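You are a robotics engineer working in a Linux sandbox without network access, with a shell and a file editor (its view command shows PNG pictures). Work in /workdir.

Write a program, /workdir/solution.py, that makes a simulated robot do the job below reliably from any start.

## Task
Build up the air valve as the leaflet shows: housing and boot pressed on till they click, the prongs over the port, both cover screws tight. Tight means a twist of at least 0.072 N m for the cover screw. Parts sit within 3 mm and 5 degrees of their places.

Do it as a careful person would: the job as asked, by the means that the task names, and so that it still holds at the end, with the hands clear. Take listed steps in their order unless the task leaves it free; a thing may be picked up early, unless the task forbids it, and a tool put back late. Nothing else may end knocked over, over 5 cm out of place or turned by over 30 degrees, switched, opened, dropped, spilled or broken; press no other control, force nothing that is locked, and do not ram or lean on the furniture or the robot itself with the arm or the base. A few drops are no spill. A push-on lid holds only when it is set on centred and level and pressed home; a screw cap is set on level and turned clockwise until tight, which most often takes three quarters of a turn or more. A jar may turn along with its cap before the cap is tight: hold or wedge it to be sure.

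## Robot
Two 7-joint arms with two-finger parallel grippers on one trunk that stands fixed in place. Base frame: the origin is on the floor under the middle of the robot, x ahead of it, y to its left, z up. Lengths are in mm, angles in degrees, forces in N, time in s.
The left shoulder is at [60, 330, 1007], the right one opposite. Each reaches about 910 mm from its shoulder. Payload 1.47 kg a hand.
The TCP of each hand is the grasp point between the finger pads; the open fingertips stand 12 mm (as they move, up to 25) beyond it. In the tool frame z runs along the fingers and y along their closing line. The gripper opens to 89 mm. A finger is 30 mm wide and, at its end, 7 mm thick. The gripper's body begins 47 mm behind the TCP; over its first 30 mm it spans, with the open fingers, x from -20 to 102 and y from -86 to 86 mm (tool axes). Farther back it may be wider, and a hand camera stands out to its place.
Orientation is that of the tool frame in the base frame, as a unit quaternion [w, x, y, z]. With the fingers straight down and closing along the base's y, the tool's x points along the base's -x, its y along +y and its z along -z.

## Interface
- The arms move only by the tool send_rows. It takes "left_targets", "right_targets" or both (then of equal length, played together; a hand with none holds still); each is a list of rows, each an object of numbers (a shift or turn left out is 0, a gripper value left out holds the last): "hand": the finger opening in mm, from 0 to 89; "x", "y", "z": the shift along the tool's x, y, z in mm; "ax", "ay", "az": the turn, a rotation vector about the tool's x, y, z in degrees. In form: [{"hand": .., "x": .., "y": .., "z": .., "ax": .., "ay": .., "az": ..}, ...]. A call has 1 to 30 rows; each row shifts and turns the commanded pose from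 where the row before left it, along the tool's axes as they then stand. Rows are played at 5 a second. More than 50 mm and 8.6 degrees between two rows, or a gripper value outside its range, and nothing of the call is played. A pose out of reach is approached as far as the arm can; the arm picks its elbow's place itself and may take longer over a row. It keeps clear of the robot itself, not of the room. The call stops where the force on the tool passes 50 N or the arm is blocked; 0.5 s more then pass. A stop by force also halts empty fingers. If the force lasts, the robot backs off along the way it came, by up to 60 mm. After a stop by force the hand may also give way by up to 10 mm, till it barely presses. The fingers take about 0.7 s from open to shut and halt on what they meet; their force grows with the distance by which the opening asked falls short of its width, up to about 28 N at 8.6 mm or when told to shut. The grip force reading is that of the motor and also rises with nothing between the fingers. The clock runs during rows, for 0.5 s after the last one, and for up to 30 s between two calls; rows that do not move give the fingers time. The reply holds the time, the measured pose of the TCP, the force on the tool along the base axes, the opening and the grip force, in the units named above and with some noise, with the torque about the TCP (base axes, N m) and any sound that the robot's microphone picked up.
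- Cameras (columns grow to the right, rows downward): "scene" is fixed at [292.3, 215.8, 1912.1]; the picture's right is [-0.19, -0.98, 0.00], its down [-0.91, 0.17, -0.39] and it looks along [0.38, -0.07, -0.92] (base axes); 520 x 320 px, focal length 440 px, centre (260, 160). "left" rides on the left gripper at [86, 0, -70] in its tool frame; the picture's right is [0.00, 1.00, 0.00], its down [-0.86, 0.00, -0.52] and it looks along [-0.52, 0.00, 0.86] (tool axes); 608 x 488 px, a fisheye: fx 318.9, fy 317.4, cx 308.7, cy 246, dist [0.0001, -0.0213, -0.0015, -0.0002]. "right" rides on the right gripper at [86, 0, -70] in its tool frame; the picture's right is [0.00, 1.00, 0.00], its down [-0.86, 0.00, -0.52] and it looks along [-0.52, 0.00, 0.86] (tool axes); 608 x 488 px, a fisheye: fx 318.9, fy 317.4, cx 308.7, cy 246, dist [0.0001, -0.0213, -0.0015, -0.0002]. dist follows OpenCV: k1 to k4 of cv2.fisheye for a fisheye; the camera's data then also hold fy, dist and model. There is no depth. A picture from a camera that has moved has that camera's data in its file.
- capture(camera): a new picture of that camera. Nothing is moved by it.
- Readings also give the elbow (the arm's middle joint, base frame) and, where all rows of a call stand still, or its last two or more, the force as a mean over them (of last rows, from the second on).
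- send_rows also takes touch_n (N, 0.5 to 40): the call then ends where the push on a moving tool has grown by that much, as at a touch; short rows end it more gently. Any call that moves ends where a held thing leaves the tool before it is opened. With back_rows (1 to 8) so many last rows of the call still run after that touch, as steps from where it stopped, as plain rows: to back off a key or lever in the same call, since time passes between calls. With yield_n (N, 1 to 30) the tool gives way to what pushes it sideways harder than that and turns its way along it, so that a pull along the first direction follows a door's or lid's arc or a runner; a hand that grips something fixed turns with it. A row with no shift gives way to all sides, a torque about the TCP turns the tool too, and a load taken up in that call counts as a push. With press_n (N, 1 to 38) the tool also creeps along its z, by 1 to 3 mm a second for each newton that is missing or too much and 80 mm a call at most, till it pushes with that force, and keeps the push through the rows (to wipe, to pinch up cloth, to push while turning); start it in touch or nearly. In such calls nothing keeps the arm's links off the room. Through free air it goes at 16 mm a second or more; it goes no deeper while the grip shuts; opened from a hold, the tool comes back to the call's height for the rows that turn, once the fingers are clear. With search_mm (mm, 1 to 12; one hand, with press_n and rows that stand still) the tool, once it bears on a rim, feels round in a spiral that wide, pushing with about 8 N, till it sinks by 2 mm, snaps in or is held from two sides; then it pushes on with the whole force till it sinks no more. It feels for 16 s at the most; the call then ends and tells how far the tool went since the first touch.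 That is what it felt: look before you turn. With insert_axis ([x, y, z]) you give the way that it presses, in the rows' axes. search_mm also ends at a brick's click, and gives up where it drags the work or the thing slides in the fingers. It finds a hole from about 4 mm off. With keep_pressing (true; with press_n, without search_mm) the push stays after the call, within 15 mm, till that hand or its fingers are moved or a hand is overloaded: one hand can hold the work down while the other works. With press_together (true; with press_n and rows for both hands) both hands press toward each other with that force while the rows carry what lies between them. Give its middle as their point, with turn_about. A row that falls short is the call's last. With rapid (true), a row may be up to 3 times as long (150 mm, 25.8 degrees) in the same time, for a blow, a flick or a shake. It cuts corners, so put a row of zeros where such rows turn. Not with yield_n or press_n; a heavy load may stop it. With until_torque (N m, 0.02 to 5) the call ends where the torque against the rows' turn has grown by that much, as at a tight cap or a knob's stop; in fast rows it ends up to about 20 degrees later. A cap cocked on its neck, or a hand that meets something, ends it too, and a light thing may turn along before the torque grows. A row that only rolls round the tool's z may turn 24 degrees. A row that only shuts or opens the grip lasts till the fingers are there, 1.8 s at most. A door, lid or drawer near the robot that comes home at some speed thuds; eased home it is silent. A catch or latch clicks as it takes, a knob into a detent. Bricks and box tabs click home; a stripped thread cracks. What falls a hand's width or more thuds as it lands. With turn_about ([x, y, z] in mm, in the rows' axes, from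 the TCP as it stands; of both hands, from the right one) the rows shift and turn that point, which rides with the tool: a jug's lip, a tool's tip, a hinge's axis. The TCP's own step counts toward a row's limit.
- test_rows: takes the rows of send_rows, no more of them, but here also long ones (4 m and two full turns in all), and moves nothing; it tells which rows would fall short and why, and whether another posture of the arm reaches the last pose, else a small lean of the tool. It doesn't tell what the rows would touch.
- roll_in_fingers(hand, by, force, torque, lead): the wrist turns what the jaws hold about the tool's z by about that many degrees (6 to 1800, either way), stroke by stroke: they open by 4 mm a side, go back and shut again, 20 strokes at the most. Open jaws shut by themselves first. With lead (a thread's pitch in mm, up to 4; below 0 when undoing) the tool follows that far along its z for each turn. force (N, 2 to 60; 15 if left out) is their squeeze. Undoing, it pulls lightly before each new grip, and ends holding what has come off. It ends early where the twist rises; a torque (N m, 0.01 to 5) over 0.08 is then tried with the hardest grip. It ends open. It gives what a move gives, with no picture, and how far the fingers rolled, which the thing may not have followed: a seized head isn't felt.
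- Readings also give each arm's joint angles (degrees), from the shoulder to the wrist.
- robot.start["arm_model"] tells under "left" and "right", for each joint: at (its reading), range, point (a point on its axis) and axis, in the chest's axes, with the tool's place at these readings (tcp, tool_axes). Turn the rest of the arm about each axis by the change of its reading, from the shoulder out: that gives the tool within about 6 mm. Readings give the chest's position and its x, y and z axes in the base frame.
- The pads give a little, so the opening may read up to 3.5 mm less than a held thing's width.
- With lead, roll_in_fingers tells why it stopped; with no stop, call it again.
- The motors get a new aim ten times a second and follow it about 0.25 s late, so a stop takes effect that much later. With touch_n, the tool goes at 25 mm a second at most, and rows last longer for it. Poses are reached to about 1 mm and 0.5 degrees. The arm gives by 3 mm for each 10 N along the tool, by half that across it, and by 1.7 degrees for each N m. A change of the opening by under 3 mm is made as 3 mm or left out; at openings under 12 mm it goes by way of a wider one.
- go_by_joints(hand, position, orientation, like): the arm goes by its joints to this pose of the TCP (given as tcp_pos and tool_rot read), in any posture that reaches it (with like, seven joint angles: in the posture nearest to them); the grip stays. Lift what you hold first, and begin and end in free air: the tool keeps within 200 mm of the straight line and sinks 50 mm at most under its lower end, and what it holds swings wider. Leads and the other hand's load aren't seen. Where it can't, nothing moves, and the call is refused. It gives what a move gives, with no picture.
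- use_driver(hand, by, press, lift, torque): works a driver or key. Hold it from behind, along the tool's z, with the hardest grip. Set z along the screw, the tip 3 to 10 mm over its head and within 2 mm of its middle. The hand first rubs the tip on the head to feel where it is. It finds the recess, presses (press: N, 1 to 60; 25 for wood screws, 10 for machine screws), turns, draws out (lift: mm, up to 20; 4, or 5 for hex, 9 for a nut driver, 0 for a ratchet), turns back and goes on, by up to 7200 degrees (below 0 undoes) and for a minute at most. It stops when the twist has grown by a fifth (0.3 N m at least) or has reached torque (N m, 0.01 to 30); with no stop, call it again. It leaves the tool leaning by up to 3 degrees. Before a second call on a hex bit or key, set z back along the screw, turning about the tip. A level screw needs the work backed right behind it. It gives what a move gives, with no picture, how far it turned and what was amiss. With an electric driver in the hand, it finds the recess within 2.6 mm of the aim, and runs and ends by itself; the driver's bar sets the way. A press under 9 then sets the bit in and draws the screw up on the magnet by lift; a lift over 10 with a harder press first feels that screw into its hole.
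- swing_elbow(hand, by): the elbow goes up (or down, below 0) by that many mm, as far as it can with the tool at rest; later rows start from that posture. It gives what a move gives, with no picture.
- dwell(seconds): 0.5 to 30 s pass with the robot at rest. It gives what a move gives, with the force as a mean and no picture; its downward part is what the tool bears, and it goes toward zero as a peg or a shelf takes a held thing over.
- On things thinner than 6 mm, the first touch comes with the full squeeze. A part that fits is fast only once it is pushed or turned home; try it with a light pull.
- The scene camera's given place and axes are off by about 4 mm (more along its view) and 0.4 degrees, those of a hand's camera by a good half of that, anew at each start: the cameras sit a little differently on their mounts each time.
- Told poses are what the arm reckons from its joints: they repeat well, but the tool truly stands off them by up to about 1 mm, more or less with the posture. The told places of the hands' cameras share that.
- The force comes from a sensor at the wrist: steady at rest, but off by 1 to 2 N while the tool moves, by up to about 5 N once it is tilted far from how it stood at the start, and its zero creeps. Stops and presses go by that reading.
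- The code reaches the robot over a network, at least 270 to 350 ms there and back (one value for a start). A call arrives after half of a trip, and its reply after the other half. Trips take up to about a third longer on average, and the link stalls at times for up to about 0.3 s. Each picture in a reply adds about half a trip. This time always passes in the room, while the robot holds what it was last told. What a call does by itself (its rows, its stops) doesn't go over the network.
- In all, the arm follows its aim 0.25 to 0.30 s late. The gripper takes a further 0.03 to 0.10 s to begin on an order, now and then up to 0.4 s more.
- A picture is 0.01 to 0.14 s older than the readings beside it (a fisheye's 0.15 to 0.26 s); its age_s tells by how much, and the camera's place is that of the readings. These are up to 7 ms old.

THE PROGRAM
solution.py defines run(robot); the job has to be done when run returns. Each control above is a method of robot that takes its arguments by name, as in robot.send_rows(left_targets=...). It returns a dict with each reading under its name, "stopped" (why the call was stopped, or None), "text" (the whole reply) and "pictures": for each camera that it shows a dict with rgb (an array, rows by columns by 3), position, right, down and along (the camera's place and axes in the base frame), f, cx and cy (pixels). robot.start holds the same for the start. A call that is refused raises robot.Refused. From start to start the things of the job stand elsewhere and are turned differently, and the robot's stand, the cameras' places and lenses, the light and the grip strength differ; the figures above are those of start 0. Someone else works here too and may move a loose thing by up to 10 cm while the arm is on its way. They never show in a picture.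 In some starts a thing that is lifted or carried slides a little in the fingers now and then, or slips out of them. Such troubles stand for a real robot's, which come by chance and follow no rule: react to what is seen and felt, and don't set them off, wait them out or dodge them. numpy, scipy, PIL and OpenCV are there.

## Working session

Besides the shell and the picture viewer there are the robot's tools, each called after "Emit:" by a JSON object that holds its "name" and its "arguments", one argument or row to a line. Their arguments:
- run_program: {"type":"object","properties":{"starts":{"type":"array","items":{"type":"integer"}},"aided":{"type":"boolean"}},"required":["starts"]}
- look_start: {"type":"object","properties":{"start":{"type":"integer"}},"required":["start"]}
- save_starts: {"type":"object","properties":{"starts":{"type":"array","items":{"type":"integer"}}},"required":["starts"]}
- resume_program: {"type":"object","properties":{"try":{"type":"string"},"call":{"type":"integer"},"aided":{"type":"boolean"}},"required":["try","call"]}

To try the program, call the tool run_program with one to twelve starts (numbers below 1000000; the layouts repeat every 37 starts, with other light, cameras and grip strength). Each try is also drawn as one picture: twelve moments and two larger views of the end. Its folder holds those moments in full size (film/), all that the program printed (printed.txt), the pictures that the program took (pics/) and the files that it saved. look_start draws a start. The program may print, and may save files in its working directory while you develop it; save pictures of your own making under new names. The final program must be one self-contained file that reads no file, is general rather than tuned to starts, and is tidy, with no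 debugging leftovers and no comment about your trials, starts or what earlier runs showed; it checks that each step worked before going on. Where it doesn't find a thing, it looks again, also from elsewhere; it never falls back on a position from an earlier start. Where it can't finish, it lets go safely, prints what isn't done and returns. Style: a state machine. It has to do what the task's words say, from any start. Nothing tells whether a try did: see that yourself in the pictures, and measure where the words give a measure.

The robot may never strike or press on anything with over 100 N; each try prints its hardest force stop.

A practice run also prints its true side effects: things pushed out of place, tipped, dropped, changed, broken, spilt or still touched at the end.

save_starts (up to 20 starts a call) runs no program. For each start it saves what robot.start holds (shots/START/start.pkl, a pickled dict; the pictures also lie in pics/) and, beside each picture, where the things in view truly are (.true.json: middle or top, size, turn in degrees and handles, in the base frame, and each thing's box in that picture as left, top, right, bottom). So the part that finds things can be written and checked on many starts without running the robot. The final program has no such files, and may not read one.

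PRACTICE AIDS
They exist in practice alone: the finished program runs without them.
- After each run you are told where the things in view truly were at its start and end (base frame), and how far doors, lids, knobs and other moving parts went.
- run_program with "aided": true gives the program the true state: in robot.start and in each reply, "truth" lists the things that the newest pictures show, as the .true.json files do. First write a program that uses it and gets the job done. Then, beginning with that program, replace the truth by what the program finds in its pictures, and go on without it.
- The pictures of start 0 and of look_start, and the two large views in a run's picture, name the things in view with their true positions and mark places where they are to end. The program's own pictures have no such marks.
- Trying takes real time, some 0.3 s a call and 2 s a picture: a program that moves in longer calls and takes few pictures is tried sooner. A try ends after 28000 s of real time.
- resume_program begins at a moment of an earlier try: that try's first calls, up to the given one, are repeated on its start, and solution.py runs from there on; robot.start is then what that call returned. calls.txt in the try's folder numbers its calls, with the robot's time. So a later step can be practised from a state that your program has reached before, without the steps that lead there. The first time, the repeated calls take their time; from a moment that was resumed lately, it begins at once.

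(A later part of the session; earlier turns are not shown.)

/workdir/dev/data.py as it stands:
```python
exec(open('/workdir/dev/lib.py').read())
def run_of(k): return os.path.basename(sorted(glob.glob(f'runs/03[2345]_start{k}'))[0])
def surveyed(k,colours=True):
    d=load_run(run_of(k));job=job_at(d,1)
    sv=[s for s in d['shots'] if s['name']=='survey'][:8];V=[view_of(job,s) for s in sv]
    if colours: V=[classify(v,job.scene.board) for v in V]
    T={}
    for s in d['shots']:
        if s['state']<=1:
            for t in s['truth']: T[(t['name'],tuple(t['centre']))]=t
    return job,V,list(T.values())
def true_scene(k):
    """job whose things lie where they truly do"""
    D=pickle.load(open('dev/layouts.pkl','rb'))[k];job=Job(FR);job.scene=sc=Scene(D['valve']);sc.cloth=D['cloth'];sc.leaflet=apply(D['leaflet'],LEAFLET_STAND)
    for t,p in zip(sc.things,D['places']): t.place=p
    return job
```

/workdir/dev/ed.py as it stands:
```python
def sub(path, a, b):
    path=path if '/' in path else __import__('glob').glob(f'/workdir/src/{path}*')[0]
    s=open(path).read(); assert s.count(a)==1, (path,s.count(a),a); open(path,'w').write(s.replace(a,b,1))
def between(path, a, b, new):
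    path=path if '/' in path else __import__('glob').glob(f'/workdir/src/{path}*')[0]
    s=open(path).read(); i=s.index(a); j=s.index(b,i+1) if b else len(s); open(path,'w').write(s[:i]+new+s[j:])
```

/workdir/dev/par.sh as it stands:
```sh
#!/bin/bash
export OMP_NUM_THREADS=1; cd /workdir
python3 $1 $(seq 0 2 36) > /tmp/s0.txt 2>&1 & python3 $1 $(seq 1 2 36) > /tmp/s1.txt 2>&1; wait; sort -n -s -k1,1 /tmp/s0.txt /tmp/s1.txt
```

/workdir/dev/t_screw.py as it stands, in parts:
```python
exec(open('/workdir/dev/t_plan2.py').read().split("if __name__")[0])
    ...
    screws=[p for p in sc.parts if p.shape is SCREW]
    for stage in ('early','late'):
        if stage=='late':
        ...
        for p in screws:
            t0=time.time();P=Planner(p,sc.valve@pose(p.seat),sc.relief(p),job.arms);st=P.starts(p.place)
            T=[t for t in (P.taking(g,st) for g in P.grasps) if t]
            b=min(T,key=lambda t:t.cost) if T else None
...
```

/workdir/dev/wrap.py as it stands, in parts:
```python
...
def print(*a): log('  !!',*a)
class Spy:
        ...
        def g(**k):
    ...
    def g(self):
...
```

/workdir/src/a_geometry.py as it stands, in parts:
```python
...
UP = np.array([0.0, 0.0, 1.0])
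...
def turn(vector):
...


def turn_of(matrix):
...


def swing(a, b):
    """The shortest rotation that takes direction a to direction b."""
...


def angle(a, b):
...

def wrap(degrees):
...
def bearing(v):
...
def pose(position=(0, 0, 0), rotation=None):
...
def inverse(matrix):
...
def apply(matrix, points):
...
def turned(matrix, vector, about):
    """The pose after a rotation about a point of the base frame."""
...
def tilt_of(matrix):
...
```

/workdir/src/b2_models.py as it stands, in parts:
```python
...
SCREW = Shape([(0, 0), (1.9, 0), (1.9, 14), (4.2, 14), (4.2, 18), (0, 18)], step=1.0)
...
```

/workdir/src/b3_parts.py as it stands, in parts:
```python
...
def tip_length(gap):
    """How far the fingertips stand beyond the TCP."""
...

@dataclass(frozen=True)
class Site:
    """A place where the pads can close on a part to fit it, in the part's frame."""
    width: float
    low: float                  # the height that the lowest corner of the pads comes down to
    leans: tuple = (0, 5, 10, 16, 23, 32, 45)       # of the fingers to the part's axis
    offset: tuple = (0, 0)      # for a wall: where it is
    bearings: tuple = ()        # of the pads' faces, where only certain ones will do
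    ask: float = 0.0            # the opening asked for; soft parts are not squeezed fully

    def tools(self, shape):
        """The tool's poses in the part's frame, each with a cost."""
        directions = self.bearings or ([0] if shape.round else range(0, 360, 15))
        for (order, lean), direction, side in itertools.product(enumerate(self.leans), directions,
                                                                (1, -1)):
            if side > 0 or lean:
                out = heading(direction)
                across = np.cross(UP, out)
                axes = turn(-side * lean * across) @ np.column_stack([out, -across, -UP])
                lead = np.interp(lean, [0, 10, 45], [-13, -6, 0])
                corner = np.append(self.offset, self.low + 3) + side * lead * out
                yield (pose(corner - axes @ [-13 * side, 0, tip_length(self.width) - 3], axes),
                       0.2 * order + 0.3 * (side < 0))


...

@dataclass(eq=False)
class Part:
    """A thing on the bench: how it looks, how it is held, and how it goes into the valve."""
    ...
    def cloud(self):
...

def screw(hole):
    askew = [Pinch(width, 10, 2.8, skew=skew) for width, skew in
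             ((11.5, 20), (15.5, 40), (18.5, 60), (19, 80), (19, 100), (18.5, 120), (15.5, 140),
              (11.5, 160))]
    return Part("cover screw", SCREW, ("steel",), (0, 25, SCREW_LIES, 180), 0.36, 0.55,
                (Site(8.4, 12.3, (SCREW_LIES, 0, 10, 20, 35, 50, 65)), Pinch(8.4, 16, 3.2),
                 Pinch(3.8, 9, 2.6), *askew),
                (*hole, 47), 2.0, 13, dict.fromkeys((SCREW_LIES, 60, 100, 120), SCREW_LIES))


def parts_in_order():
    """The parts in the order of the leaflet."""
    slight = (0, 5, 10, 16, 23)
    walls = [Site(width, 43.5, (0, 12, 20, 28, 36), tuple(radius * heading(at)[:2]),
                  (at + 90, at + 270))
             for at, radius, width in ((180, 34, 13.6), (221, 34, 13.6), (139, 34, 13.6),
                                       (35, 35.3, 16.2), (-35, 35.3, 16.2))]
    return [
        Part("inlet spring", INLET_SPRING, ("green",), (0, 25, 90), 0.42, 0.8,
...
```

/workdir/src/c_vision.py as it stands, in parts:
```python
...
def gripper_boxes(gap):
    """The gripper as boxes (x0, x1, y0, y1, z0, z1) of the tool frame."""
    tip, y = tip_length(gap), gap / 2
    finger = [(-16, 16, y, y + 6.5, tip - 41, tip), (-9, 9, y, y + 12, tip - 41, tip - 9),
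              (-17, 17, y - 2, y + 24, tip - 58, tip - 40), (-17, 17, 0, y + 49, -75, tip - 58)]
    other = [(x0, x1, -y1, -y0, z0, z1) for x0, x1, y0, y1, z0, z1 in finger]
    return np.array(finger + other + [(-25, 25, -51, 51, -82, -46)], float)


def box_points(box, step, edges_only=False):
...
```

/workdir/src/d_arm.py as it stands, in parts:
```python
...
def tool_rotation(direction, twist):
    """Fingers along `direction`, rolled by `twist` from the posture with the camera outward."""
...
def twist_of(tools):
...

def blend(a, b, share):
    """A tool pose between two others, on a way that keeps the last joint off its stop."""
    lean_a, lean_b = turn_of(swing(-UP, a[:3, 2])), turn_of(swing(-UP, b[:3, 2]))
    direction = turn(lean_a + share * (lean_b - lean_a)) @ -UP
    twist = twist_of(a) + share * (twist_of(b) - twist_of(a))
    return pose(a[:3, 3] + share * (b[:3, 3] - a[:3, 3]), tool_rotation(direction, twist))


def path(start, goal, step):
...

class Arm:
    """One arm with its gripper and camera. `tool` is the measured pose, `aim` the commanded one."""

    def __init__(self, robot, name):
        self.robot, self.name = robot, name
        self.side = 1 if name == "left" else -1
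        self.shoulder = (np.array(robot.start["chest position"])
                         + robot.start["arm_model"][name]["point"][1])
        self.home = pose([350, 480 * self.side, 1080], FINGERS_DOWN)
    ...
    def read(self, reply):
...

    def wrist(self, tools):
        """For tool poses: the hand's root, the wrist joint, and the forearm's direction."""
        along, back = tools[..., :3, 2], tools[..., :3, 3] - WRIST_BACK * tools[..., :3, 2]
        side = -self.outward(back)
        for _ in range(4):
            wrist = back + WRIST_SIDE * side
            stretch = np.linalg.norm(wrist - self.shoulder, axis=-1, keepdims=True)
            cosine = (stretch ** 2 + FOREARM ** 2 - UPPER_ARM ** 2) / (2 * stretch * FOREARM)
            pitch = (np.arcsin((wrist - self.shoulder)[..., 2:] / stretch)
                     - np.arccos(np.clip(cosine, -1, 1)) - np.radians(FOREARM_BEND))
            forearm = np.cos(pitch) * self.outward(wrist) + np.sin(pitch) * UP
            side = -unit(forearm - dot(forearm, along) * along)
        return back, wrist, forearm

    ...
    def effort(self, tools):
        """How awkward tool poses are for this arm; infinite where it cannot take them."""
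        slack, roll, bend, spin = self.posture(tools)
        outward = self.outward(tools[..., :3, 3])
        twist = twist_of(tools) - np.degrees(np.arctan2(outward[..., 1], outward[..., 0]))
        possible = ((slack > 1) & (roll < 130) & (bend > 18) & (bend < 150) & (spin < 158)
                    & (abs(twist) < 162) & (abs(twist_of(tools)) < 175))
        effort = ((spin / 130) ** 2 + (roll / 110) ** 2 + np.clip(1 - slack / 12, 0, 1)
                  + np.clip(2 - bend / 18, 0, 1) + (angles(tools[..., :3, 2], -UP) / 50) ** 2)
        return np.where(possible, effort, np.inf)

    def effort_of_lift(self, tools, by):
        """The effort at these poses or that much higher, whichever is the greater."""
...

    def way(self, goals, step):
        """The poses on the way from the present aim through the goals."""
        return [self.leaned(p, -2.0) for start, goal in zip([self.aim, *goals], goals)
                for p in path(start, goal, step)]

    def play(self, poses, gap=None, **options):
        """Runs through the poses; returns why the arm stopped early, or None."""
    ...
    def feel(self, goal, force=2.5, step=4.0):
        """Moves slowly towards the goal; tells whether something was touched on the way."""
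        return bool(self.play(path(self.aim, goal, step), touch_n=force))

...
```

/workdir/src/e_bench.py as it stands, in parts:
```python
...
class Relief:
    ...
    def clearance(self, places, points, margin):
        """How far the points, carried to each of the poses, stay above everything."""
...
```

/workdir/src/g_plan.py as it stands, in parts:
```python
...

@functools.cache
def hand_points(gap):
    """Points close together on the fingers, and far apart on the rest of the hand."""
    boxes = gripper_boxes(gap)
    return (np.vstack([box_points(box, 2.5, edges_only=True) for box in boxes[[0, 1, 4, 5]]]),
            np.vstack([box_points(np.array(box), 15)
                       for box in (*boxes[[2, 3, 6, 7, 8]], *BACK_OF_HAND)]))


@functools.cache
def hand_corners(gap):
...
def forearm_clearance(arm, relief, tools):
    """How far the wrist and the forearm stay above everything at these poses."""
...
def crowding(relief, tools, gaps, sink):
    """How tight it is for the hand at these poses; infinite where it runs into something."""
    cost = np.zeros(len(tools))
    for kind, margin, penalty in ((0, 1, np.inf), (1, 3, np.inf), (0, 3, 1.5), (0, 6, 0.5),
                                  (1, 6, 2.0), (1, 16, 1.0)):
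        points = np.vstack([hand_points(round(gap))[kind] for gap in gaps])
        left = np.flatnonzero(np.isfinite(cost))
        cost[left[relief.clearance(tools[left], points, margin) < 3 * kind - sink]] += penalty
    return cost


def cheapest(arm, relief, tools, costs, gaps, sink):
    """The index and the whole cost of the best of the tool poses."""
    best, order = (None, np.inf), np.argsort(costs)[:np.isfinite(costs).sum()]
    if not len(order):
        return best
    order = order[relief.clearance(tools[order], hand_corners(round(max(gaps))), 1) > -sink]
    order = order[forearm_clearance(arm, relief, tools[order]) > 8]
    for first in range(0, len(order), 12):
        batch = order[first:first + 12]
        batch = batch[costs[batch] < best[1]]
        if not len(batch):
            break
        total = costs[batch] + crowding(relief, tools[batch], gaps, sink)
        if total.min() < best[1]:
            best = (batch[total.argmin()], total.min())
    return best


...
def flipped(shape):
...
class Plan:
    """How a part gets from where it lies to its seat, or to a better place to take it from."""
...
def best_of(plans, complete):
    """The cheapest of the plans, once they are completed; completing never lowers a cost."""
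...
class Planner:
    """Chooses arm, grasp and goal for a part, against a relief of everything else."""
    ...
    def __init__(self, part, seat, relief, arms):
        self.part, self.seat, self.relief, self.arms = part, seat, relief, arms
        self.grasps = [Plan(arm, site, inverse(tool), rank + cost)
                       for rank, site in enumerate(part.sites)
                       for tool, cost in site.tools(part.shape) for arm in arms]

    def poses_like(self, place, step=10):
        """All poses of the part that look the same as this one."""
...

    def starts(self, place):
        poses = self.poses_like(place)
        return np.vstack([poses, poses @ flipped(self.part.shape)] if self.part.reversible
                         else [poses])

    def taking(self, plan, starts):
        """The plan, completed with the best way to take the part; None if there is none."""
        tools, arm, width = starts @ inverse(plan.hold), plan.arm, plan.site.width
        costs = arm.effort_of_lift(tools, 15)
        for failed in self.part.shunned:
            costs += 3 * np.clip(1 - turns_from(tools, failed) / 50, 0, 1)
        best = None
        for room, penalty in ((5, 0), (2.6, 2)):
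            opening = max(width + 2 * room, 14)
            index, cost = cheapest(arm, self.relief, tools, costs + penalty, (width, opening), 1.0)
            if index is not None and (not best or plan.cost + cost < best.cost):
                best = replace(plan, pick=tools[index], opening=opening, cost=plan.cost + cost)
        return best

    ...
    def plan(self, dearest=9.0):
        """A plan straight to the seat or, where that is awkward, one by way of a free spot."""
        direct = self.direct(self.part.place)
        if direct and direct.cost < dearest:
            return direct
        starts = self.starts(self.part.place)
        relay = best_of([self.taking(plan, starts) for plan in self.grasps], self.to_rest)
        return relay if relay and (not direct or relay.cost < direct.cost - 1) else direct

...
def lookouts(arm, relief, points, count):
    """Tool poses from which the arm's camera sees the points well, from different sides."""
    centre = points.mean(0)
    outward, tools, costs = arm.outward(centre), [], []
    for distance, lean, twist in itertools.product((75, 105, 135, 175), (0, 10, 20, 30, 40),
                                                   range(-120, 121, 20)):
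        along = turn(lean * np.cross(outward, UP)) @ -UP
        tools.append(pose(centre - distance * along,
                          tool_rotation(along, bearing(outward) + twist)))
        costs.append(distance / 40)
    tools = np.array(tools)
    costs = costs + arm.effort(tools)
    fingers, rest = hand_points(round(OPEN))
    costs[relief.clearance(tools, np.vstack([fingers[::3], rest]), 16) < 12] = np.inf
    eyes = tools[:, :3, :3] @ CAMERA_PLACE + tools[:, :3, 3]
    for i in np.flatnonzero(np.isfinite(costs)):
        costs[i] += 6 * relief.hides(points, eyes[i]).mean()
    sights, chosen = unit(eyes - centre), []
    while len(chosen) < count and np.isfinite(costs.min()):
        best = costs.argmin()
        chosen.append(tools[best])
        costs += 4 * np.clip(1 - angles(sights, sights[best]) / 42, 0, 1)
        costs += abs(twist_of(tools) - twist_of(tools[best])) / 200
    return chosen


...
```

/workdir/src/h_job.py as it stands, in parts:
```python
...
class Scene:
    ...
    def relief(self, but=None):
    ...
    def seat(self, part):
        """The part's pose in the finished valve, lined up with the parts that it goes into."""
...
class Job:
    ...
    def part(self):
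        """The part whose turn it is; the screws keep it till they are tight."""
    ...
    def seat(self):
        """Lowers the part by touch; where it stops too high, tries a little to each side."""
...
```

View /workdir/v/a.png

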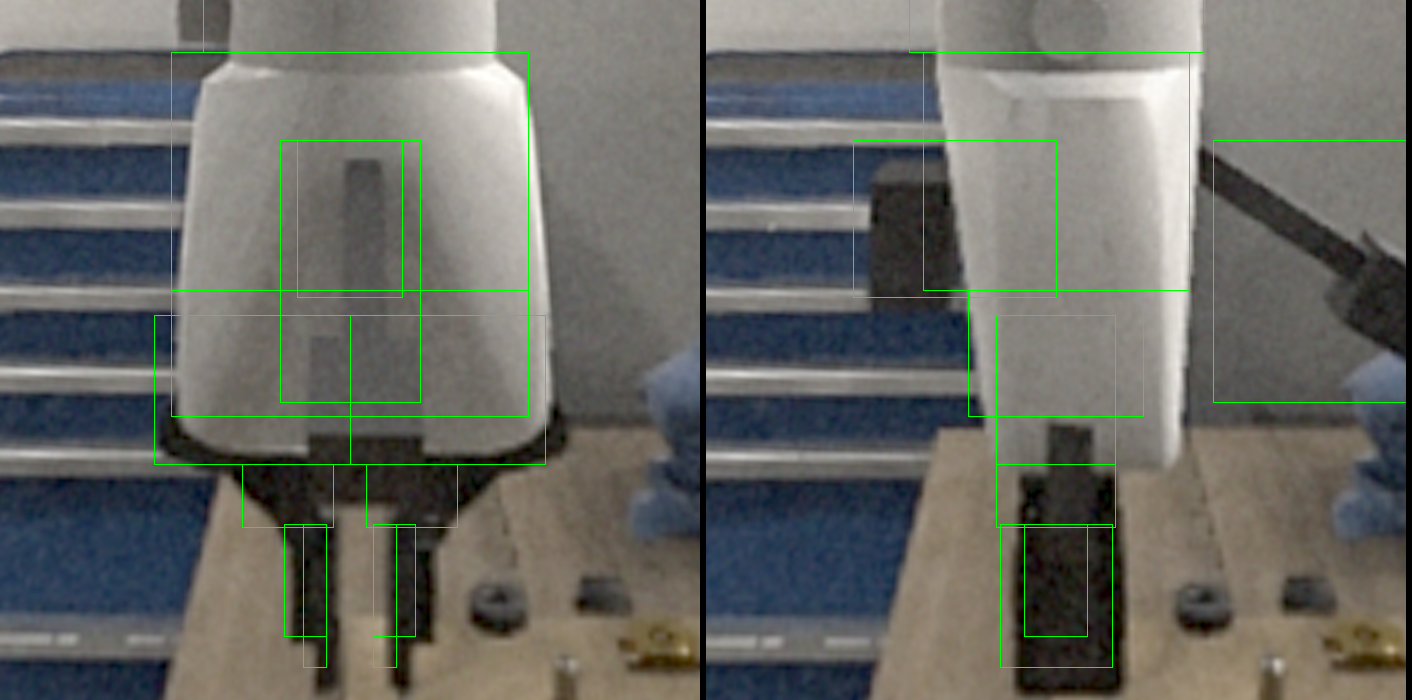

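```bash
cd /workdir && python3 - <<'E'
import sys; sys.path.insert(0,'dev')
from ed import *
between('b3','@dataclass(frozen=True)\nclass Pinch','@dataclass(eq=False)\nclass Part','''@dataclass(frozen=True)
class Pinch:
    """A point on a part's axis by which it can be moved to a better place, from any side."""
    width: float
    height: float
    depth: float                # how far the pads reach beyond that point
    ask: float = 0.0
    skews: tuple = ()           # a lying screw may be taken askew: the pads turn it as they close

    def tools(self, shape):
        for lean, across in itertools.product(range(-180, 180, 5), (0, 1, -1)):
            axes = turn([0, lean, 0])
            spot = [across * (16 - self.depth), 0, tip_length(self.width) - self.depth]
            yield pose(self.height * UP - axes @ spot, axes), 0.3 * abs(across)


''')
between('b3','def screw(hole):','def parts_in_order','''def screw(hole):
    askew = [Pinch(width, height, 2.8, skews=(*skews, *(-skew for skew in skews)))
             for width, height, skews in ((9.5, 15.5, (4, 8)), (12, 15, (12, 16, 20)),
                                          (16, 14, (25, 30, 35, 40)), (9.5, 8, (4, 8, 12)),
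                                          (18.5, 12, (45, 50, 55, 60, 65)),
                                          (19.5, 9, (70, 75, 80, 85, 90)))]
    return Part("cover screw", SCREW, ("steel",), (0, 25, SCREW_LIES, 180), 0.36, 0.55,
                (Site(8.4, 12.3, (SCREW_LIES, 0, 10, 20, 35, 50, 65)), Pinch(8.4, 16, 3.2),
                 Pinch(3.8, 8, 2.6), *askew),
                (*hole, 47), 2.0, 13, dict.fromkeys((SCREW_LIES, 60, 100, 120), SCREW_LIES))


''')
sub('b3','''    ask: float = 0.0            # the opening asked for; soft parts are not squeezed fully
''','''    ask: float = 0.0            # the opening asked for; soft parts are not squeezed fully
    skews = ()
''')
between('c_','    finger = [(-16','    other = [','''    finger = [(-16, 16, y, y + 6.5, tip - 41, tip), (-9, 9, y, y + 12, tip - 41, tip - 9),
              (-16, 16, y - 2, y + 20, tip - 52, tip - 40), (-16, 16, 0, y + 32, -75, tip - 52),
              (-9, 9, 0, y + 51, -75, tip - 64)]
''')
between('g_','@functools.cache\ndef hand_points','@functools.cache\ndef hand_corners','''@functools.cache
def hand_points(gap):
    """Points close together on the fingers, and far apart on the rest of the hand."""
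    boxes = np.vstack([gripper_boxes(gap), BACK_OF_HAND])
    fingers = boxes[:, 5] > -5
    return (np.vstack([box_points(box, 2.5, edges_only=True) for box in boxes[fingers]]),
            np.vstack([box_points(box, 12) for box in boxes[~fingers]]))


''')
between('g_','    for kind, margin, penalty in','        points = np.vstack([hand','''    for kind, margin, penalty in ((0, 0, np.inf), (1, 1, np.inf), (0, 1, 5.0), (1, 3, 5.0),
                                  (0, 3, 1.5), (0, 6, 0.5), (1, 6, 2.0), (1, 16, 1.0)):
''')
sub('g_',"hand_corners(round(max(gaps))), 1) > -sink]","hand_corners(round(max(gaps))), 0) > -sink]")
between('g_','    def starts(self, place):','    def taking','''    def starts(self, place, skews=()):
        """The poses that the part can be taken to have, once the pads have closed on it."""
        poses, centre = self.poses_like(place), apply(place, self.part.shape.centre)
        if skews:
            return np.array([turned(start, skew * UP, centre)
                             for start in poses[[0, 1, -1]] for skew in skews])
        return np.vstack([poses, poses @ flipped(self.part.shape)] if self.part.reversible
                         else [poses])

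''')
between('g_','        for room, penalty in ((5','            index, cost = cheapest(arm','''        for room, least, penalty in ((5, 14, 0), (2.6, 14, 2), (1.5, 12, 5)):
            opening = max(width + 2 * room, least)
            if best and best.cost < plan.cost + costs.min() + penalty:
                break
''')
sub('g_','''        starts = self.starts(self.part.place)
        relay = best_of([self.taking(plan, starts) for plan in self.grasps], self.to_rest)
''','''        starts = {site: self.starts(self.part.place, site.skews) for site in self.part.sites}
        takings = [self.taking(plan, starts[plan.site]) for plan in self.grasps]
        relay = best_of(takings, self.to_rest)
''')
sub('g_','''        self.grasps = [Plan(arm, site, inverse(tool), rank + cost)''','''        self.grasps = [Plan(arm, site, inverse(tool), min(rank, 2 + rank / 3) + cost)''')
# twist relative to the arm
between('d_','def blend(a, b, share):','class Arm:','')
sub('d_','''    def wrist(self, tools):''','''    def twist(self, tools):
        """The tool's roll against the posture with the camera straight outward."""
        outward = self.outward(tools[..., :3, 3])
        return wrap(twist_of(tools) - np.degrees(np.arctan2(outward[..., 1], outward[..., 0])))

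    def wrist(self, tools):''')
between('d_','        outward = self.outward(tools[..., :3, 3])\n        twist = twist_of','        effort = ((spin','''        possible = ((slack > 1) & (roll < 130) & (bend > 18) & (bend < 150) & (spin < 158)
                    & (abs(self.twist(tools)) < 162))
''')
sub('d_','''    def way(self, goals, step):''','''    def path(self, start, goal, step):
        """Poses from the start to the goal, on a way that keeps the last joint off its stop."""
        first, last = (np.r_[end[:3, 3], turn_of(swing(-UP, end[:3, 2])),
                             bearing(self.outward(end[:3, 3])) + self.twist(end)]
                       for end in (start, goal))
        change = last - first
        count = max(np.linalg.norm(change[:3]) / step,
                    (np.linalg.norm(change[3:6]) + abs(change[6])) / 8)
        return [pose(between[:3], tool_rotation(turn(between[3:6]) @ -UP, between[6]))
                for between in np.linspace(first, last, int(np.ceil(count)) + 1)[1:-1]] + [goal]

    def way(self, goals, step):''')
sub('d_',"for p in path(start, goal, step)]","for p in self.path(start, goal, step)]")
sub('d_',"self.play(path(self.aim, goal, step), touch_n=force)","self.play(self.path(self.aim, goal, step), touch_n=force)")
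sub('g_',"costs += abs(twist_of(tools) - twist_of(tools[best])) / 200","costs += abs(arm.twist(tools) - arm.twist(tools[best])) / 200")
E
python3 - <<'E'
s=open('/workdir/dev/t_screw.py').read()
s=s.replace("('early','late')","('late',)").replace("st=P.starts(p.place)","st={s:P.starts(p.place,s.skews) for s in p.sites}").replace("P.taking(g,st)","P.taking(g,st[g.site])")
open('/workdir/dev/t_screw.py','w').write(s)
E
time dev/par.sh dev/t_screw.py | cut -c1-200
```

```text
0 B695,129 b100 [-109  -68] late 0 10s
0 B695,129 b30 [96 -6] late 0 6s
2 B695,130 b137 [144 -80] late 0 5s
2 B695,130 b140 [-135  145] late 194 l s0 pt0 tw-40 o18 c0.5 10s
3 B645,80 b-89 [ 135 -101] late 15 r s4 pt31 tw-109 o22 c4.8 8s
3 B645,80 b-105 [146 -20] late 23 r s1 pt56 tw75 o18 c4.2 7s
5 B595,130 b-106 [133 -55] late 205 r s1 pt26 tw74 o18 c1.8 8s
5 B595,130 b-57 [ 113 -201] late 40 r s7 pt9 tw8 o28 c5.2 8s
9 B645,-70 b144 [-77 -54] late 44 r s1 pt61 tw-36 o18 c4.7 9s
9 B645,-70 b45 [ 83 -25] late 3 r s7 pt59 tw100 o24 c12.9 7s
14 B695,81 b-77 [ 115 -224] late 8 r s7 pt19 tw-12 o28 c6.9 6s
14 B695,81 b3 [155 -26] late 0 4s
15 B695,130 b143 [ 151 -236] late 7 r s4 pt31 tw163 o22 c5.8 5s
15 B695,130 b131 [ 148 -198] late 8 r s8 pt34 tw41 o30 c6.1 6s
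18 B645,30 b-33 [79 24] late 0 7s
18 B645,30 b50 [ 131 -190] late 119 r s1 pt14 tw50 o18 c1.5 7s
19 B545,-70 b130 [98 45] late 135 r s1 pt39 tw130 o18 c4.1 12s
19 B545,-70 b-133 [ 92 -26] late 13 r s8 pt41 tw-48 o30 c5.9 9s
22 B645,30 b142 [ 139 -292] late 111 r s1 pt11 tw-38 o18 c1.5 7s
22 B645,30 b-63 [ 87 -11] late 0 7s
27 B695,-19 b-31 [ 138 -226] late 68 r s1 pt29 tw-31 o18 c1.9 6s
27 B695,-19 b83 [83 14] late 0 7s
30 B645,-20 b114 [91 -8] late 0 9s
30 B645,-20 b128 [ 146 -366] late 89 r s1 pt6 tw-52 o18 c1.3 6s
32 B695,-20 b108 [ 79 -16] late 0 7s
32 B695,-20 b-90 [-117  -67] late 131 l s2 pt0 tw-20 o14 c2.8 10s
34 B645,-70 b-97 [-87 -61] late 99 r s1 pt21 tw-97 o18 c3.2 8s
34 B645,-70 b-91 [138 -49] late 30 r s5 pt26 tw-121 o26 c5.1 5s
35 B595,31 b-20 [132  -6] late 67 l s3 pt9 tw-28 o20 c4.0 7s
35 B595,31 b-101 [114  76] late 3 l s8 pt9 tw-11 o30 c13.0 7s
real	1m58.178s
user	3m42.217s
sys	0m1.557s
```

```bash
cd /workdir && cat > dev/t_dbg.py <<'E'
exec(open('/workdir/dev/data.py').read())
NAMESB=['pad','back','tiplink','link','knuckle']*2+['body','hand','wrist','cable','cam']
def boxes(gap): return np.array([*gripper_boxes(gap),*BACK_OF_HAND],float)
for k in map(int,sys.argv[1:]):
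    if k not in (0,2,14,18,22,27,30,32): continue
    job=true_scene(k);sc=job.scene;B=sc.board[:3,3]
    for p in sc.parts[:9]: p.place=sc.seat(p);p.fitted=True
    for p in [p for p in sc.parts if p.shape is SCREW]:
        c=apply(p.place,[0,0,11])
        if not (abs(c[1]-B[1])<90 and abs(c[0]-B[0])>70) or tilt_of(p.place)>170: continue
        R=sc.relief(p);P=Planner(p,sc.valve@pose(p.seat),R,job.arms);out=[]
        for si,site in enumerate(p.sites):
          st=P.starts(p.place,site.skews);g=round(max(site.width+3,12))
          for arm in job.arms:
            tools=np.vstack([st@t for t,_ in site.tools(p.shape)]);tools=tools[np.isfinite(arm.effort_of_lift(tools,15))]
            if not len(tools): continue
            tools=tools[(tools[:,2,:3]@hand_corners(g).T+tools[:,2,3:]).min(1)>p.cloud[:,2].min()-2.5]
            tools=tools[forearm_clearance(arm,R,tools)>0]
            M=np.zeros((len(tools),len(NAMESB)))
            if not len(tools): continue
            for j,b in enumerate(boxes(g)):
                pts=box_points(b,10 if b[5]<-5 else 4,edges_only=b[5]>-5);m=np.full(len(tools),-20.);left=np.arange(len(tools))
                for mg in (-12,-8,-5,-3,-2,-1,0,1,3):
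                    good=R.clearance(tools[left],pts,mg)>(-1 if b[5]>-5 else 2);left=left[good];m[left]=mg
                    if not len(left): break
                M[:,j]=m
            s_=M.min(1)+.02*M.sum(1);i=s_.argmax();t=tools[i]
            out.append((s_[i],f"   {arm.name[0]} s{si} dir{bearing(t[:3,2]):.0f} lean{angle(t[:3,2],-UP):.0f} roll{np.degrees(t[2,1]):.0f} camdir{bearing(t[:3,0]):.0f} up{t[2,0]:.1f} fa{forearm_clearance(arm,R,t[None])[0]:.0f} "+' '.join(f'{n}{m:.0f}' for n,m in zip(NAMESB,M[i]) if m<3)))
        print(k,f"B{B[0]:.0f},{B[1]:.0f} b{bearing(p.place[:3,2]):.0f} {(c[:2]-B[:2]).round().astype(int)}",*[o[1] for o in sorted(out,reverse=True)[:3]],sep='\n%d '%k,flush=True)
E
time dev/par.sh dev/t_dbg.py | cut -c1-200 | grep ' '
```

```text
0 B695,129 b100 [-109  -66]
0    r s8 dir-0 lean1 roll0 camdir180 up-0.0 fa234 pad-1 pad-1
0    l s8 dir-0 lean1 roll0 camdir180 up-0.0 fa234 pad-1 pad-1
0    r s7 dir-15 lean1 roll0 camdir165 up-0.0 fa235 pad-3
0 B695,129 b30 [98 -5]
0    l s1 dir-63 lean20 roll19 camdir27 up-0.0 fa55 pad-12 cable-8
0    l s0 dir-61 lean20 roll19 camdir27 up0.0 fa54 pad-12 cable-8
0    l s3 dir-25 lean14 roll10 camdir22 up0.2 fa39 hand-8 cable-20
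2 B695,130 b137 [143 -79]
2    l s7 dir17 lean41 roll-0 camdir-163 up-0.7 fa5 cam-20
2    l s8 dir15 lean37 roll-10 camdir-144 up-0.6 fa5 pad-20 cam-20
14 B695,81 b3 [157 -26]
14    l s8 dir-60 lean60 roll-10 camdir-82 up0.8 fa99 pad-20
14    l s7 dir-59 lean60 roll10 camdir-37 up0.8 fa99 pad-20
18 B645,30 b-33 [81 23]
18    l s8 dir-103 lean49 roll-0 camdir-103 up0.8 fa161 pad1 back-1 cam-1
18    l s7 dir-98 lean59 roll-0 camdir-98 up0.9 fa129 pad-2 back-1
18    l s5 dir-87 lean10 roll10 camdir5 up-0.0 fa76 pad-20 cable-2
22 B645,30 b-63 [ 88 -13]
22    r s4 dir97 lean36 roll0 camdir-83 up-0.6 fa195 knuckle-12 body-5
22    l s5 dir-98 lean59 roll0 camdir-98 up0.9 fa117 back0 link1 knuckle-12 body-1
22    r s5 dir94 lean37 roll10 camdir-107 up-0.6 fa192 knuckle-12 pad-12 body-3
27 B695,-19 b83 [84 16]
27    l s4 dir-77 lean36 roll-0 camdir103 up-0.6 fa174 link-5 knuckle-20 body-20 hand-8
27    r s2 dir83 lean64 roll-0 camdir83 up0.9 fa72 back0 tiplink-5 link-8 knuckle-20 body-20 hand-2
27    l s5 dir-79 lean37 roll-10 camdir121 up-0.6 fa172 pad-20 pad0 link-8 knuckle-20 body-12 hand0
30 B645,-20 b114 [90 -6]
30    r s4 dir94 lean64 roll0 camdir94 up0.9 fa91 knuckle-2 body1
30    r s5 dir97 lean60 roll-10 camdir75 up0.8 fa112 pad-8 knuckle-2
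30    l s4 dir-94 lean37 roll-10 camdir107 up-0.6 fa179 pad-8 knuckle-12 body-3
32 B695,-20 b108 [ 78 -14]
32    r s4 dir88 lean54 roll0 camdir88 up0.8 fa106 pad0 back1 link-8 knuckle-12 body-12
32    r s5 dir83 lean64 roll0 camdir83 up0.9 fa74 pad-2 back-1 tiplink-12 link-12 knuckle-12 body-5
32    r s6 dir88 lean60 roll10 camdir110 up0.8 fa86 pad-20 back0 tiplink-5 link-8 cam-8
real	0m24.550s
user	0m25.763s
sys	0m4.334s
```

```bash
cd /workdir && python3 - <<'E'
import sys; sys.path.insert(0,'dev')
from ed import *
sub('g_','''            return np.array([turned(start, skew * UP, centre)
                             for start in poses[[0, 1, -1]] for skew in skews])''','''            return np.array([turned(start, skew * UP, centre)
                             for start in poses if abs(start[2, 1]) < 0.2 for skew in skews])''')
E
time dev/par.sh dev/t_dbg.py | cut -c1-200 | grep ' '
```

```text
0 B695,129 b100 [-109  -66]
0    r s8 dir-0 lean1 roll0 camdir180 up-0.0 fa234 pad-1 pad-1
0    l s8 dir-0 lean1 roll0 camdir180 up-0.0 fa234 pad-1 pad-1
0    r s7 dir-15 lean1 roll0 camdir165 up-0.0 fa235 pad-3
0 B695,129 b30 [98 -5]
0    l s7 dir-85 lean51 roll-0 camdir-85 up0.8 fa144 link1 knuckle-12 body-2
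0    l s1 dir-63 lean20 roll19 camdir27 up-0.0 fa55 pad-12 cable-8
0    l s0 dir-61 lean20 roll19 camdir27 up0.0 fa54 pad-12 cable-8
2 B695,130 b137 [143 -79]
2    l s8 dir27 lean61 roll-0 camdir27 up0.9 fa76 
2    l s7 dir17 lean41 roll-0 camdir17 up0.7 fa5 
2    l s5 dir9 lean37 roll-10 camdir-12 up0.6 fa1 pad-20 hand-12 wrist-8
14 B695,81 b3 [157 -26]
14    l s8 dir-60 lean60 roll-10 camdir-82 up0.8 fa99 pad-20
14    l s7 dir-59 lean60 roll10 camdir-37 up0.8 fa99 pad-20
18 B645,30 b-33 [81 23]
18    l s8 dir-103 lean49 roll-0 camdir-103 up0.8 fa161 pad1 back-1 cam-1
18    l s7 dir-98 lean59 roll-0 camdir-98 up0.9 fa129 pad-2 back-1
18    l s5 dir-87 lean10 roll10 camdir5 up-0.0 fa76 pad-20 cable-2
22 B645,30 b-63 [ 88 -13]
22    r s4 dir97 lean56 roll-0 camdir97 up0.8 fa113 
22    r s5 dir92 lean61 roll-0 camdir92 up0.9 fa102 tiplink1
22    l s5 dir-98 lean59 roll0 camdir-98 up0.9 fa117 back0 link1 knuckle-12 body-1
27 B695,-19 b83 [84 16]
27    l s4 dir-81 lean61 roll0 camdir-81 up0.9 fa123 link-8 knuckle-5 body0
27    l s3 dir-85 lean61 roll-10 camdir-108 up0.9 fa119 pad-20 tiplink-2 link-8 cam-3
27    l s5 dir-75 lean66 roll10 camdir-50 up0.9 fa106 pad1 tiplink-2 link-12 knuckle-12 pad-20 body-1
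30 B645,-20 b114 [90 -6]
30    r s4 dir94 lean64 roll0 camdir94 up0.9 fa91 knuckle-2 body1
30    l s5 dir-96 lean46 roll-0 camdir-96 up0.7 fa158 knuckle-8 body1
30    r s5 dir97 lean60 roll-10 camdir75 up0.8 fa112 pad-8 knuckle-2
32 B695,-20 b108 [ 78 -14]
32    r s4 dir88 lean54 roll0 camdir88 up0.8 fa106 pad0 back1 link-8 knuckle-12 body-12
32    r s5 dir83 lean64 roll0 camdir83 up0.9 fa74 pad-2 back-1 tiplink-12 link-12 knuckle-12 body-5
32    r s6 dir88 lean60 roll10 camdir110 up0.8 fa86 pad-20 back0 tiplink-5 link-8 cam-8
real	0m41.440s
user	0m39.678s
sys	0m7.544s
```

```bash
cd /workdir && sed -i 's/    for p in sc.parts\[:9\]: p.place=sc.seat(p);p.fitted=True/    for p in sc.parts[:int(os.environ.get("N",9))]: p.place=sc.seat(p);p.fitted=True/; s/not in (0,2,14,18,22,27,30,32)/not in (0,14,18,27,30,32,9)/; s/effort_of_lift(tools,15)/effort_of_lift(tools,6)/' dev/t_dbg.py && N=0 dev/par.sh dev/t_dbg.py | cut -c1-200 | grep ' '
```

```text
0 B695,129 b100 [-109  -66]
0    r s8 dir-0 lean1 roll0 camdir180 up-0.0 fa234 pad-1 pad-1
0    l s8 dir-0 lean1 roll0 camdir180 up-0.0 fa234 pad-1 pad-1
0    r s7 dir-15 lean1 roll0 camdir165 up-0.0 fa235 pad-3
0 B695,129 b30 [98 -5]
0    l s8 dir-67 lean22 roll10 camdir-38 up0.3 fa114 pad-5 body-2 hand0 cable-5
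0    l s7 dir-15 lean14 roll0 camdir-15 up0.2 fa114 cable-8
0    l s5 dir-10 lean14 roll0 camdir-10 up0.2 fa114 cable-8
9 B645,-70 b144 [-79 -52]
9    r s8 dir54 lean36 roll-0 camdir-126 up-0.6 fa217 
9    r s7 dir79 lean29 roll-0 camdir79 up0.5 fa194 
9    r s6 dir-32 lean56 roll-0 camdir-32 up0.8 fa166 
9 B645,-70 b45 [ 85 -24]
9    r s7 dir100 lean54 roll-0 camdir100 up0.8 fa136 pad1
9    r s8 dir-40 lean4 roll-0 camdir-40 up0.1 fa136 body0 cam1
9    r s4 dir29 lean9 roll-0 camdir29 up0.2 fa126 body-1 cam0
14 B695,81 b3 [157 -26]
14    l s7 dir-57 lean49 roll0 camdir-57 up0.8 fa56 
14    l s5 dir-27 lean34 roll0 camdir-27 up0.6 fa47 
14    l s4 dir-17 lean34 roll0 camdir-17 up0.6 fa46 cable-1
18 B645,30 b-33 [81 23]
18    l s7 dir12 lean4 roll-0 camdir12 up0.1 fa133 
18    l s5 dir2 lean4 roll-0 camdir2 up0.1 fa133 
18    l s4 dir-21 lean4 roll-0 camdir-21 up0.1 fa133 
27 B695,-19 b83 [84 16]
27    r s8 dir8 lean19 roll-0 camdir8 up0.3 fa104 link1 body-8 hand-12 cable-12
27    l s4 dir-81 lean61 roll0 camdir-81 up0.9 fa67 link-8 body-8 hand-12 cable-12
27    r s7 dir23 lean19 roll-0 camdir23 up0.3 fa102 link-5 body-12 hand-12 cable-12
30 B645,-20 b114 [90 -6]
30    r s7 dir-11 lean6 roll-0 camdir-11 up0.1 fa132 
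30    r s8 dir24 lean4 roll0 camdir24 up0.1 fa132 body-1
30    r s4 dir94 lean64 roll0 camdir94 up0.9 fa91 knuckle-2 body1 cable1
32 B695,-20 b108 [ 78 -14]
32    r s7 dir-7 lean16 roll-0 camdir-7 up0.3 fa116 body-8 hand-8 cable-8
32    r s4 dir88 lean54 roll0 camdir88 up0.8 fa106 pad0 back1 link-8 knuckle-12 body-12
32    r s5 dir83 lean59 roll0 camdir83 up0.9 fa91 pad-2 back0 tiplink1 link-12 knuckle-12 body-12 cable-2
```

```bash
cd /workdir && cat dev/t_hand.py; cat dev/lg.sh; dev/lg.sh runs/032_start12 '#9[0-9] ' 210 | head -90
```

```text
exec(open('/workdir/dev/lib.py').read())
def cases(runs):
    for run in runs:
        d=load_run(run);last={}
        for s in d['shots']:
            if s['hold'] is None: continue
            job=job_at(d,s['state'])
            if s['name']=='pick': last=s['hold']
            yield run,d,s,job,last
def candidates(shape,hold,view):
    skin = apply(hold, shape.skin)
    pads = gripper_boxes(view.gap)[0]
    distance = np.linalg.norm(np.maximum(np.maximum(pads[::2] - skin, skin - pads[1::2]), 0), axis=1)
    contact = apply(view.tool, skin[distance < distance.min() + 1].mean(0) * [1, 0, 1])
    place, closing = view.tool @ hold, view.tool[:3, 1]
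    upward = unit(UP - closing * closing[2])
    frame = pose(contact, np.column_stack([np.cross(closing, upward), closing, upward]))
    V=[view.with_fingers()];O=[(Gripper(view.gap),view.tool)]
    out=[(0,0,*fit(shape, place, V, (0.4, 0.3, 0.3, 3, 0.5, 3), O, BLURS[3:],frame))]
    for slide, swung in itertools.product((0, 4, 9), (0, -12, 12, -25, 25)):
        guess = shifted(turned(place, swung * closing, contact), -slide * upward)
        out.append((slide,swung,*fit(shape, guess, V, (0.15, 0.3, 3, 3, 5, 3), O, frame=frame)))
    return out,frame
if __name__=='__main__':
  R=[];rng=np.random.default_rng(0)
  for run,d,s,job,hold in cases(sys.argv[2:]):
    sh=job.part.shape;v=view_of(job,s);p=v.tool@hold;t=true_of(s,job.part.name,apply(p,sh.centre))
    C,frame=candidates(sh,hold,v)
    sl,sw=rng.choice([0,3,6,10]),rng.choice([-18,-8,0,8,18]);sl=sl or (0 if sw else 4)
    q=turned(shifted(p,sl*frame[:3,2]),sw*frame[:3,1],frame[:3,3])
    C2,_=candidates(sh,inverse(v.tool)@q,v)
    f=lambda C:[(a,b,pl,su.sum(),len(su)) for a,b,pl,su in C]
    R.append(dict(run=run,name=job.part.name,state=s['name'],p=p,q=q,t=t,C=f(C),C2=f(C2),sl=sl,sw=sw,centre=sh.centre,h=sh.height,frame=frame))
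  pickle.dump(R,open(sys.argv[1],'wb'))
#!/bin/bash
# usage: lg.sh runs/NNN_startS [from-pattern] [width]
grep -v 'changed by as much as was asked' $1/log.txt | sed -E 's/; the commanded pose is now the measured one//' | sed -n "/${2:-ORIENT}/,\$p" | cut -c1-${3:-170}
#90 PICK cover screw call 644 t 1168
   seat(l s0 tau81 pt1 tw-150>65 o10 c4.7)
   refine 1 f0.54 s0.56 d [-0.7  1.   0. ]
   refine 1 f0.54 s0.56 d [-0.7  1.   0. ]
   feel False tool-goal [-0.1 -0.   0.4] F [ 0.2 -0.5  0.3] gap 18.9
   in hand gap 9.1 d [ 0.3 -0.4  0.1] [ 0.  -0.  -0.2] TRUE-me [-1.4  0.4  1. ] tilt 80/81
#91 AIM cover screw call 658 t 1195
   in hand gap 9.1 d [0.3 0.2 0.4] [-0.  -0.1  0.1] TRUE-me [ 0.3  2.7 -1.8] tilt 4/0
#92 SEAT cover screw call 662 t 1208
   feel True tool-goal [-0.1 -0.2 12.4] F [ 1.5 -0.7  1.9] gap 9.1
   feel True tool-goal [ 0.1  0.1 12.4] F [ 1.3 -0.5  1.9] gap 9.1
   feel True tool-goal [-0.2 -0.  12.2] F [ 2.  -0.7  1.8] gap 9.1
   feel True tool-goal [ 0.3  0.5 12.2] F [ 1.5 -0.9  1.7] gap 9.1
   feel True tool-goal [-0.1 -0.3 11.2] F [ 1.4 -0.8  0.7] gap 9.1
   feel True tool-goal [-0.   0.1 12.4] F [ 1.8 -0.5  1.6] gap 9.1
   feel True tool-goal [-0.8 -0.7  6.2] F [-0.7 -1.2  0.3] gap 8.8
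   feel True tool-goal [ 0.8 -0.1 12.6] F [ 1.3 -1.1  1.9] gap 8.8
   feel True tool-goal [-0.1 -0.8  3.4] F [ 1.6 -1.4  1.6] gap 8.8
#93 VERIFY cover screw call 707 t 1266
   fit d [ 0.8  0.2 -0.5] tilt 0.6 q 0.49 135
   at [ 3.2 46.1 46.5] tilt 0.6 TRUE-me [-1.4  0.1 -0. ] tilt 0/1
#94 LOCATE cover screw call 713 t 1278
   examine cover screw f2.40 s1.07 u0.0 t81
   examine plunger f0.22 s0.31 u0.0 t90
   at [-140.8   19.4  -10.1] tilt 80.7 TRUE-me [-1.   1.  -0.3] tilt 80/81
#95 PICK cover screw call 719 t 1288
   seat(r s0 tau81 pt6 tw66>-65 o10 c3.6)
   refine 1 f2.09 s1.18 d [-0.3  1.1  0. ]
   refine 1 f2.09 s1.18 d [-0.3  1.1  0. ]
   feel False tool-goal [ 1.3  0.3 -0.6] F [-0.1 -0.2 -0.2] gap 18.5
   in hand gap 9.1 d [0.3 0.4 0.1] [-0.   0.   0.1] TRUE-me [0.1 0.2 1.2] tilt 80/81
#96 AIM cover screw call 730 t 1309
   in hand gap 9.1 d [0.2 0.3 0.3] [-0.  -0.1  0.1] TRUE-me [-0.3  0.1  1.6] tilt 2/0
#97 SEAT cover screw call 734 t 1319
   feel True tool-goal [ 0.1  0.1 -0.7] F [-0.4  0.4 -0.5] gap 9.1
#98 VERIFY cover screw call 739 t 1327
   fit d [-0.5 -0.6 -0.8] tilt 1.4 q 0.52 120
   at [  1.4 -47.7  46.2] tilt 1.4 TRUE-me [1.1 1.  0.3] tilt 0/1
#99 TIGHTEN cover screw call 745 t 1338
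   feel True tool-goal [-0.2  0.8  5.9] F [ 0.4 -0.1 -0.1] gap 15.7
     [755] roll_in_fingers: fingers rolled: 900.0 | strokes: 7
   feel True tool-goal [-0.3  0.3  5.4] F [ 0.3 -0.2  0.8] gap 14.3
     [762] roll_in_fingers: fingers rolled: 900.0 | strokes: 7
   feel True tool-goal [ 0.2 -0.1  5.5] F [0.1 0.  0.7] gap 14.3
     [769] roll_in_fingers: fingers rolled: 301.0 | strokes: 5 | stopped: the twist at the wrist rose to the torque asked for
   feel True tool-goal [ 0.1 -0.1  5.3] F [0.  0.1 0.4] gap 14.3
   feel True tool-goal [0.3 0.3 5.7] F [-0.1  0.1  0.4] gap 16.1
     [784] roll_in_fingers: fingers rolled: 2.0 | strokes: 2 | stopped: the twist at the wrist rose to the torque asked for
   feel True tool-goal [0.4 0.4 5.4] F [0.1 0.2 0.4] gap 15.7
   feel True tool-goal [-0.4  0.1  5.7] F [0.  0.2 0.3] gap 16.1
     [802] roll_in_fingers: fingers rolled: 2.0 | strokes: 2 | stopped: the twist at the wrist rose to the torque asked for
   feel True tool-goal [-0.3  0.1  5.3] F [ 0.  -0.2  0.9] gap 15.7
   feel True tool-goal [0.4 0.  5.9] F [-0.3  0.2  0.2] gap 16.1
     [818] roll_in_fingers: fingers rolled: 8.0 | strokes: 2 | stopped: the twist at the wrist rose to the torque asked for
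   feel True tool-goal [ 0.4 -0.3  6.2] F [0.2 0.4 0.2] gap 15.7
  !! TIGHTEN: a screw does not get tight
#100 RECOVER cover screw call 827 t 1650
#101 TIGHTEN cover screw call 829 t 1653
   feel True tool-goal [-0.1  0.3  5.4] F [-0.1  0.1  0.5] gap 16.1
     [834] roll_in_fingers: fingers rolled: 2.0 | strokes: 2 | stopped: it turns too hard, or the strokes slip, at about 0.01 N m
  !! TIGHTEN: a screw could not be turned: it turns too hard, or the strokes slip, at about 0.01 N m
#102 RECOVER cover screw call 834 t 1670
#103 FINISH cover screw call 836 t 1673
  !! Not done: fit the plunger, fit the dust boot, tighten a cover screw, tighten a cover screw
END t 1676.7 calls 837
```

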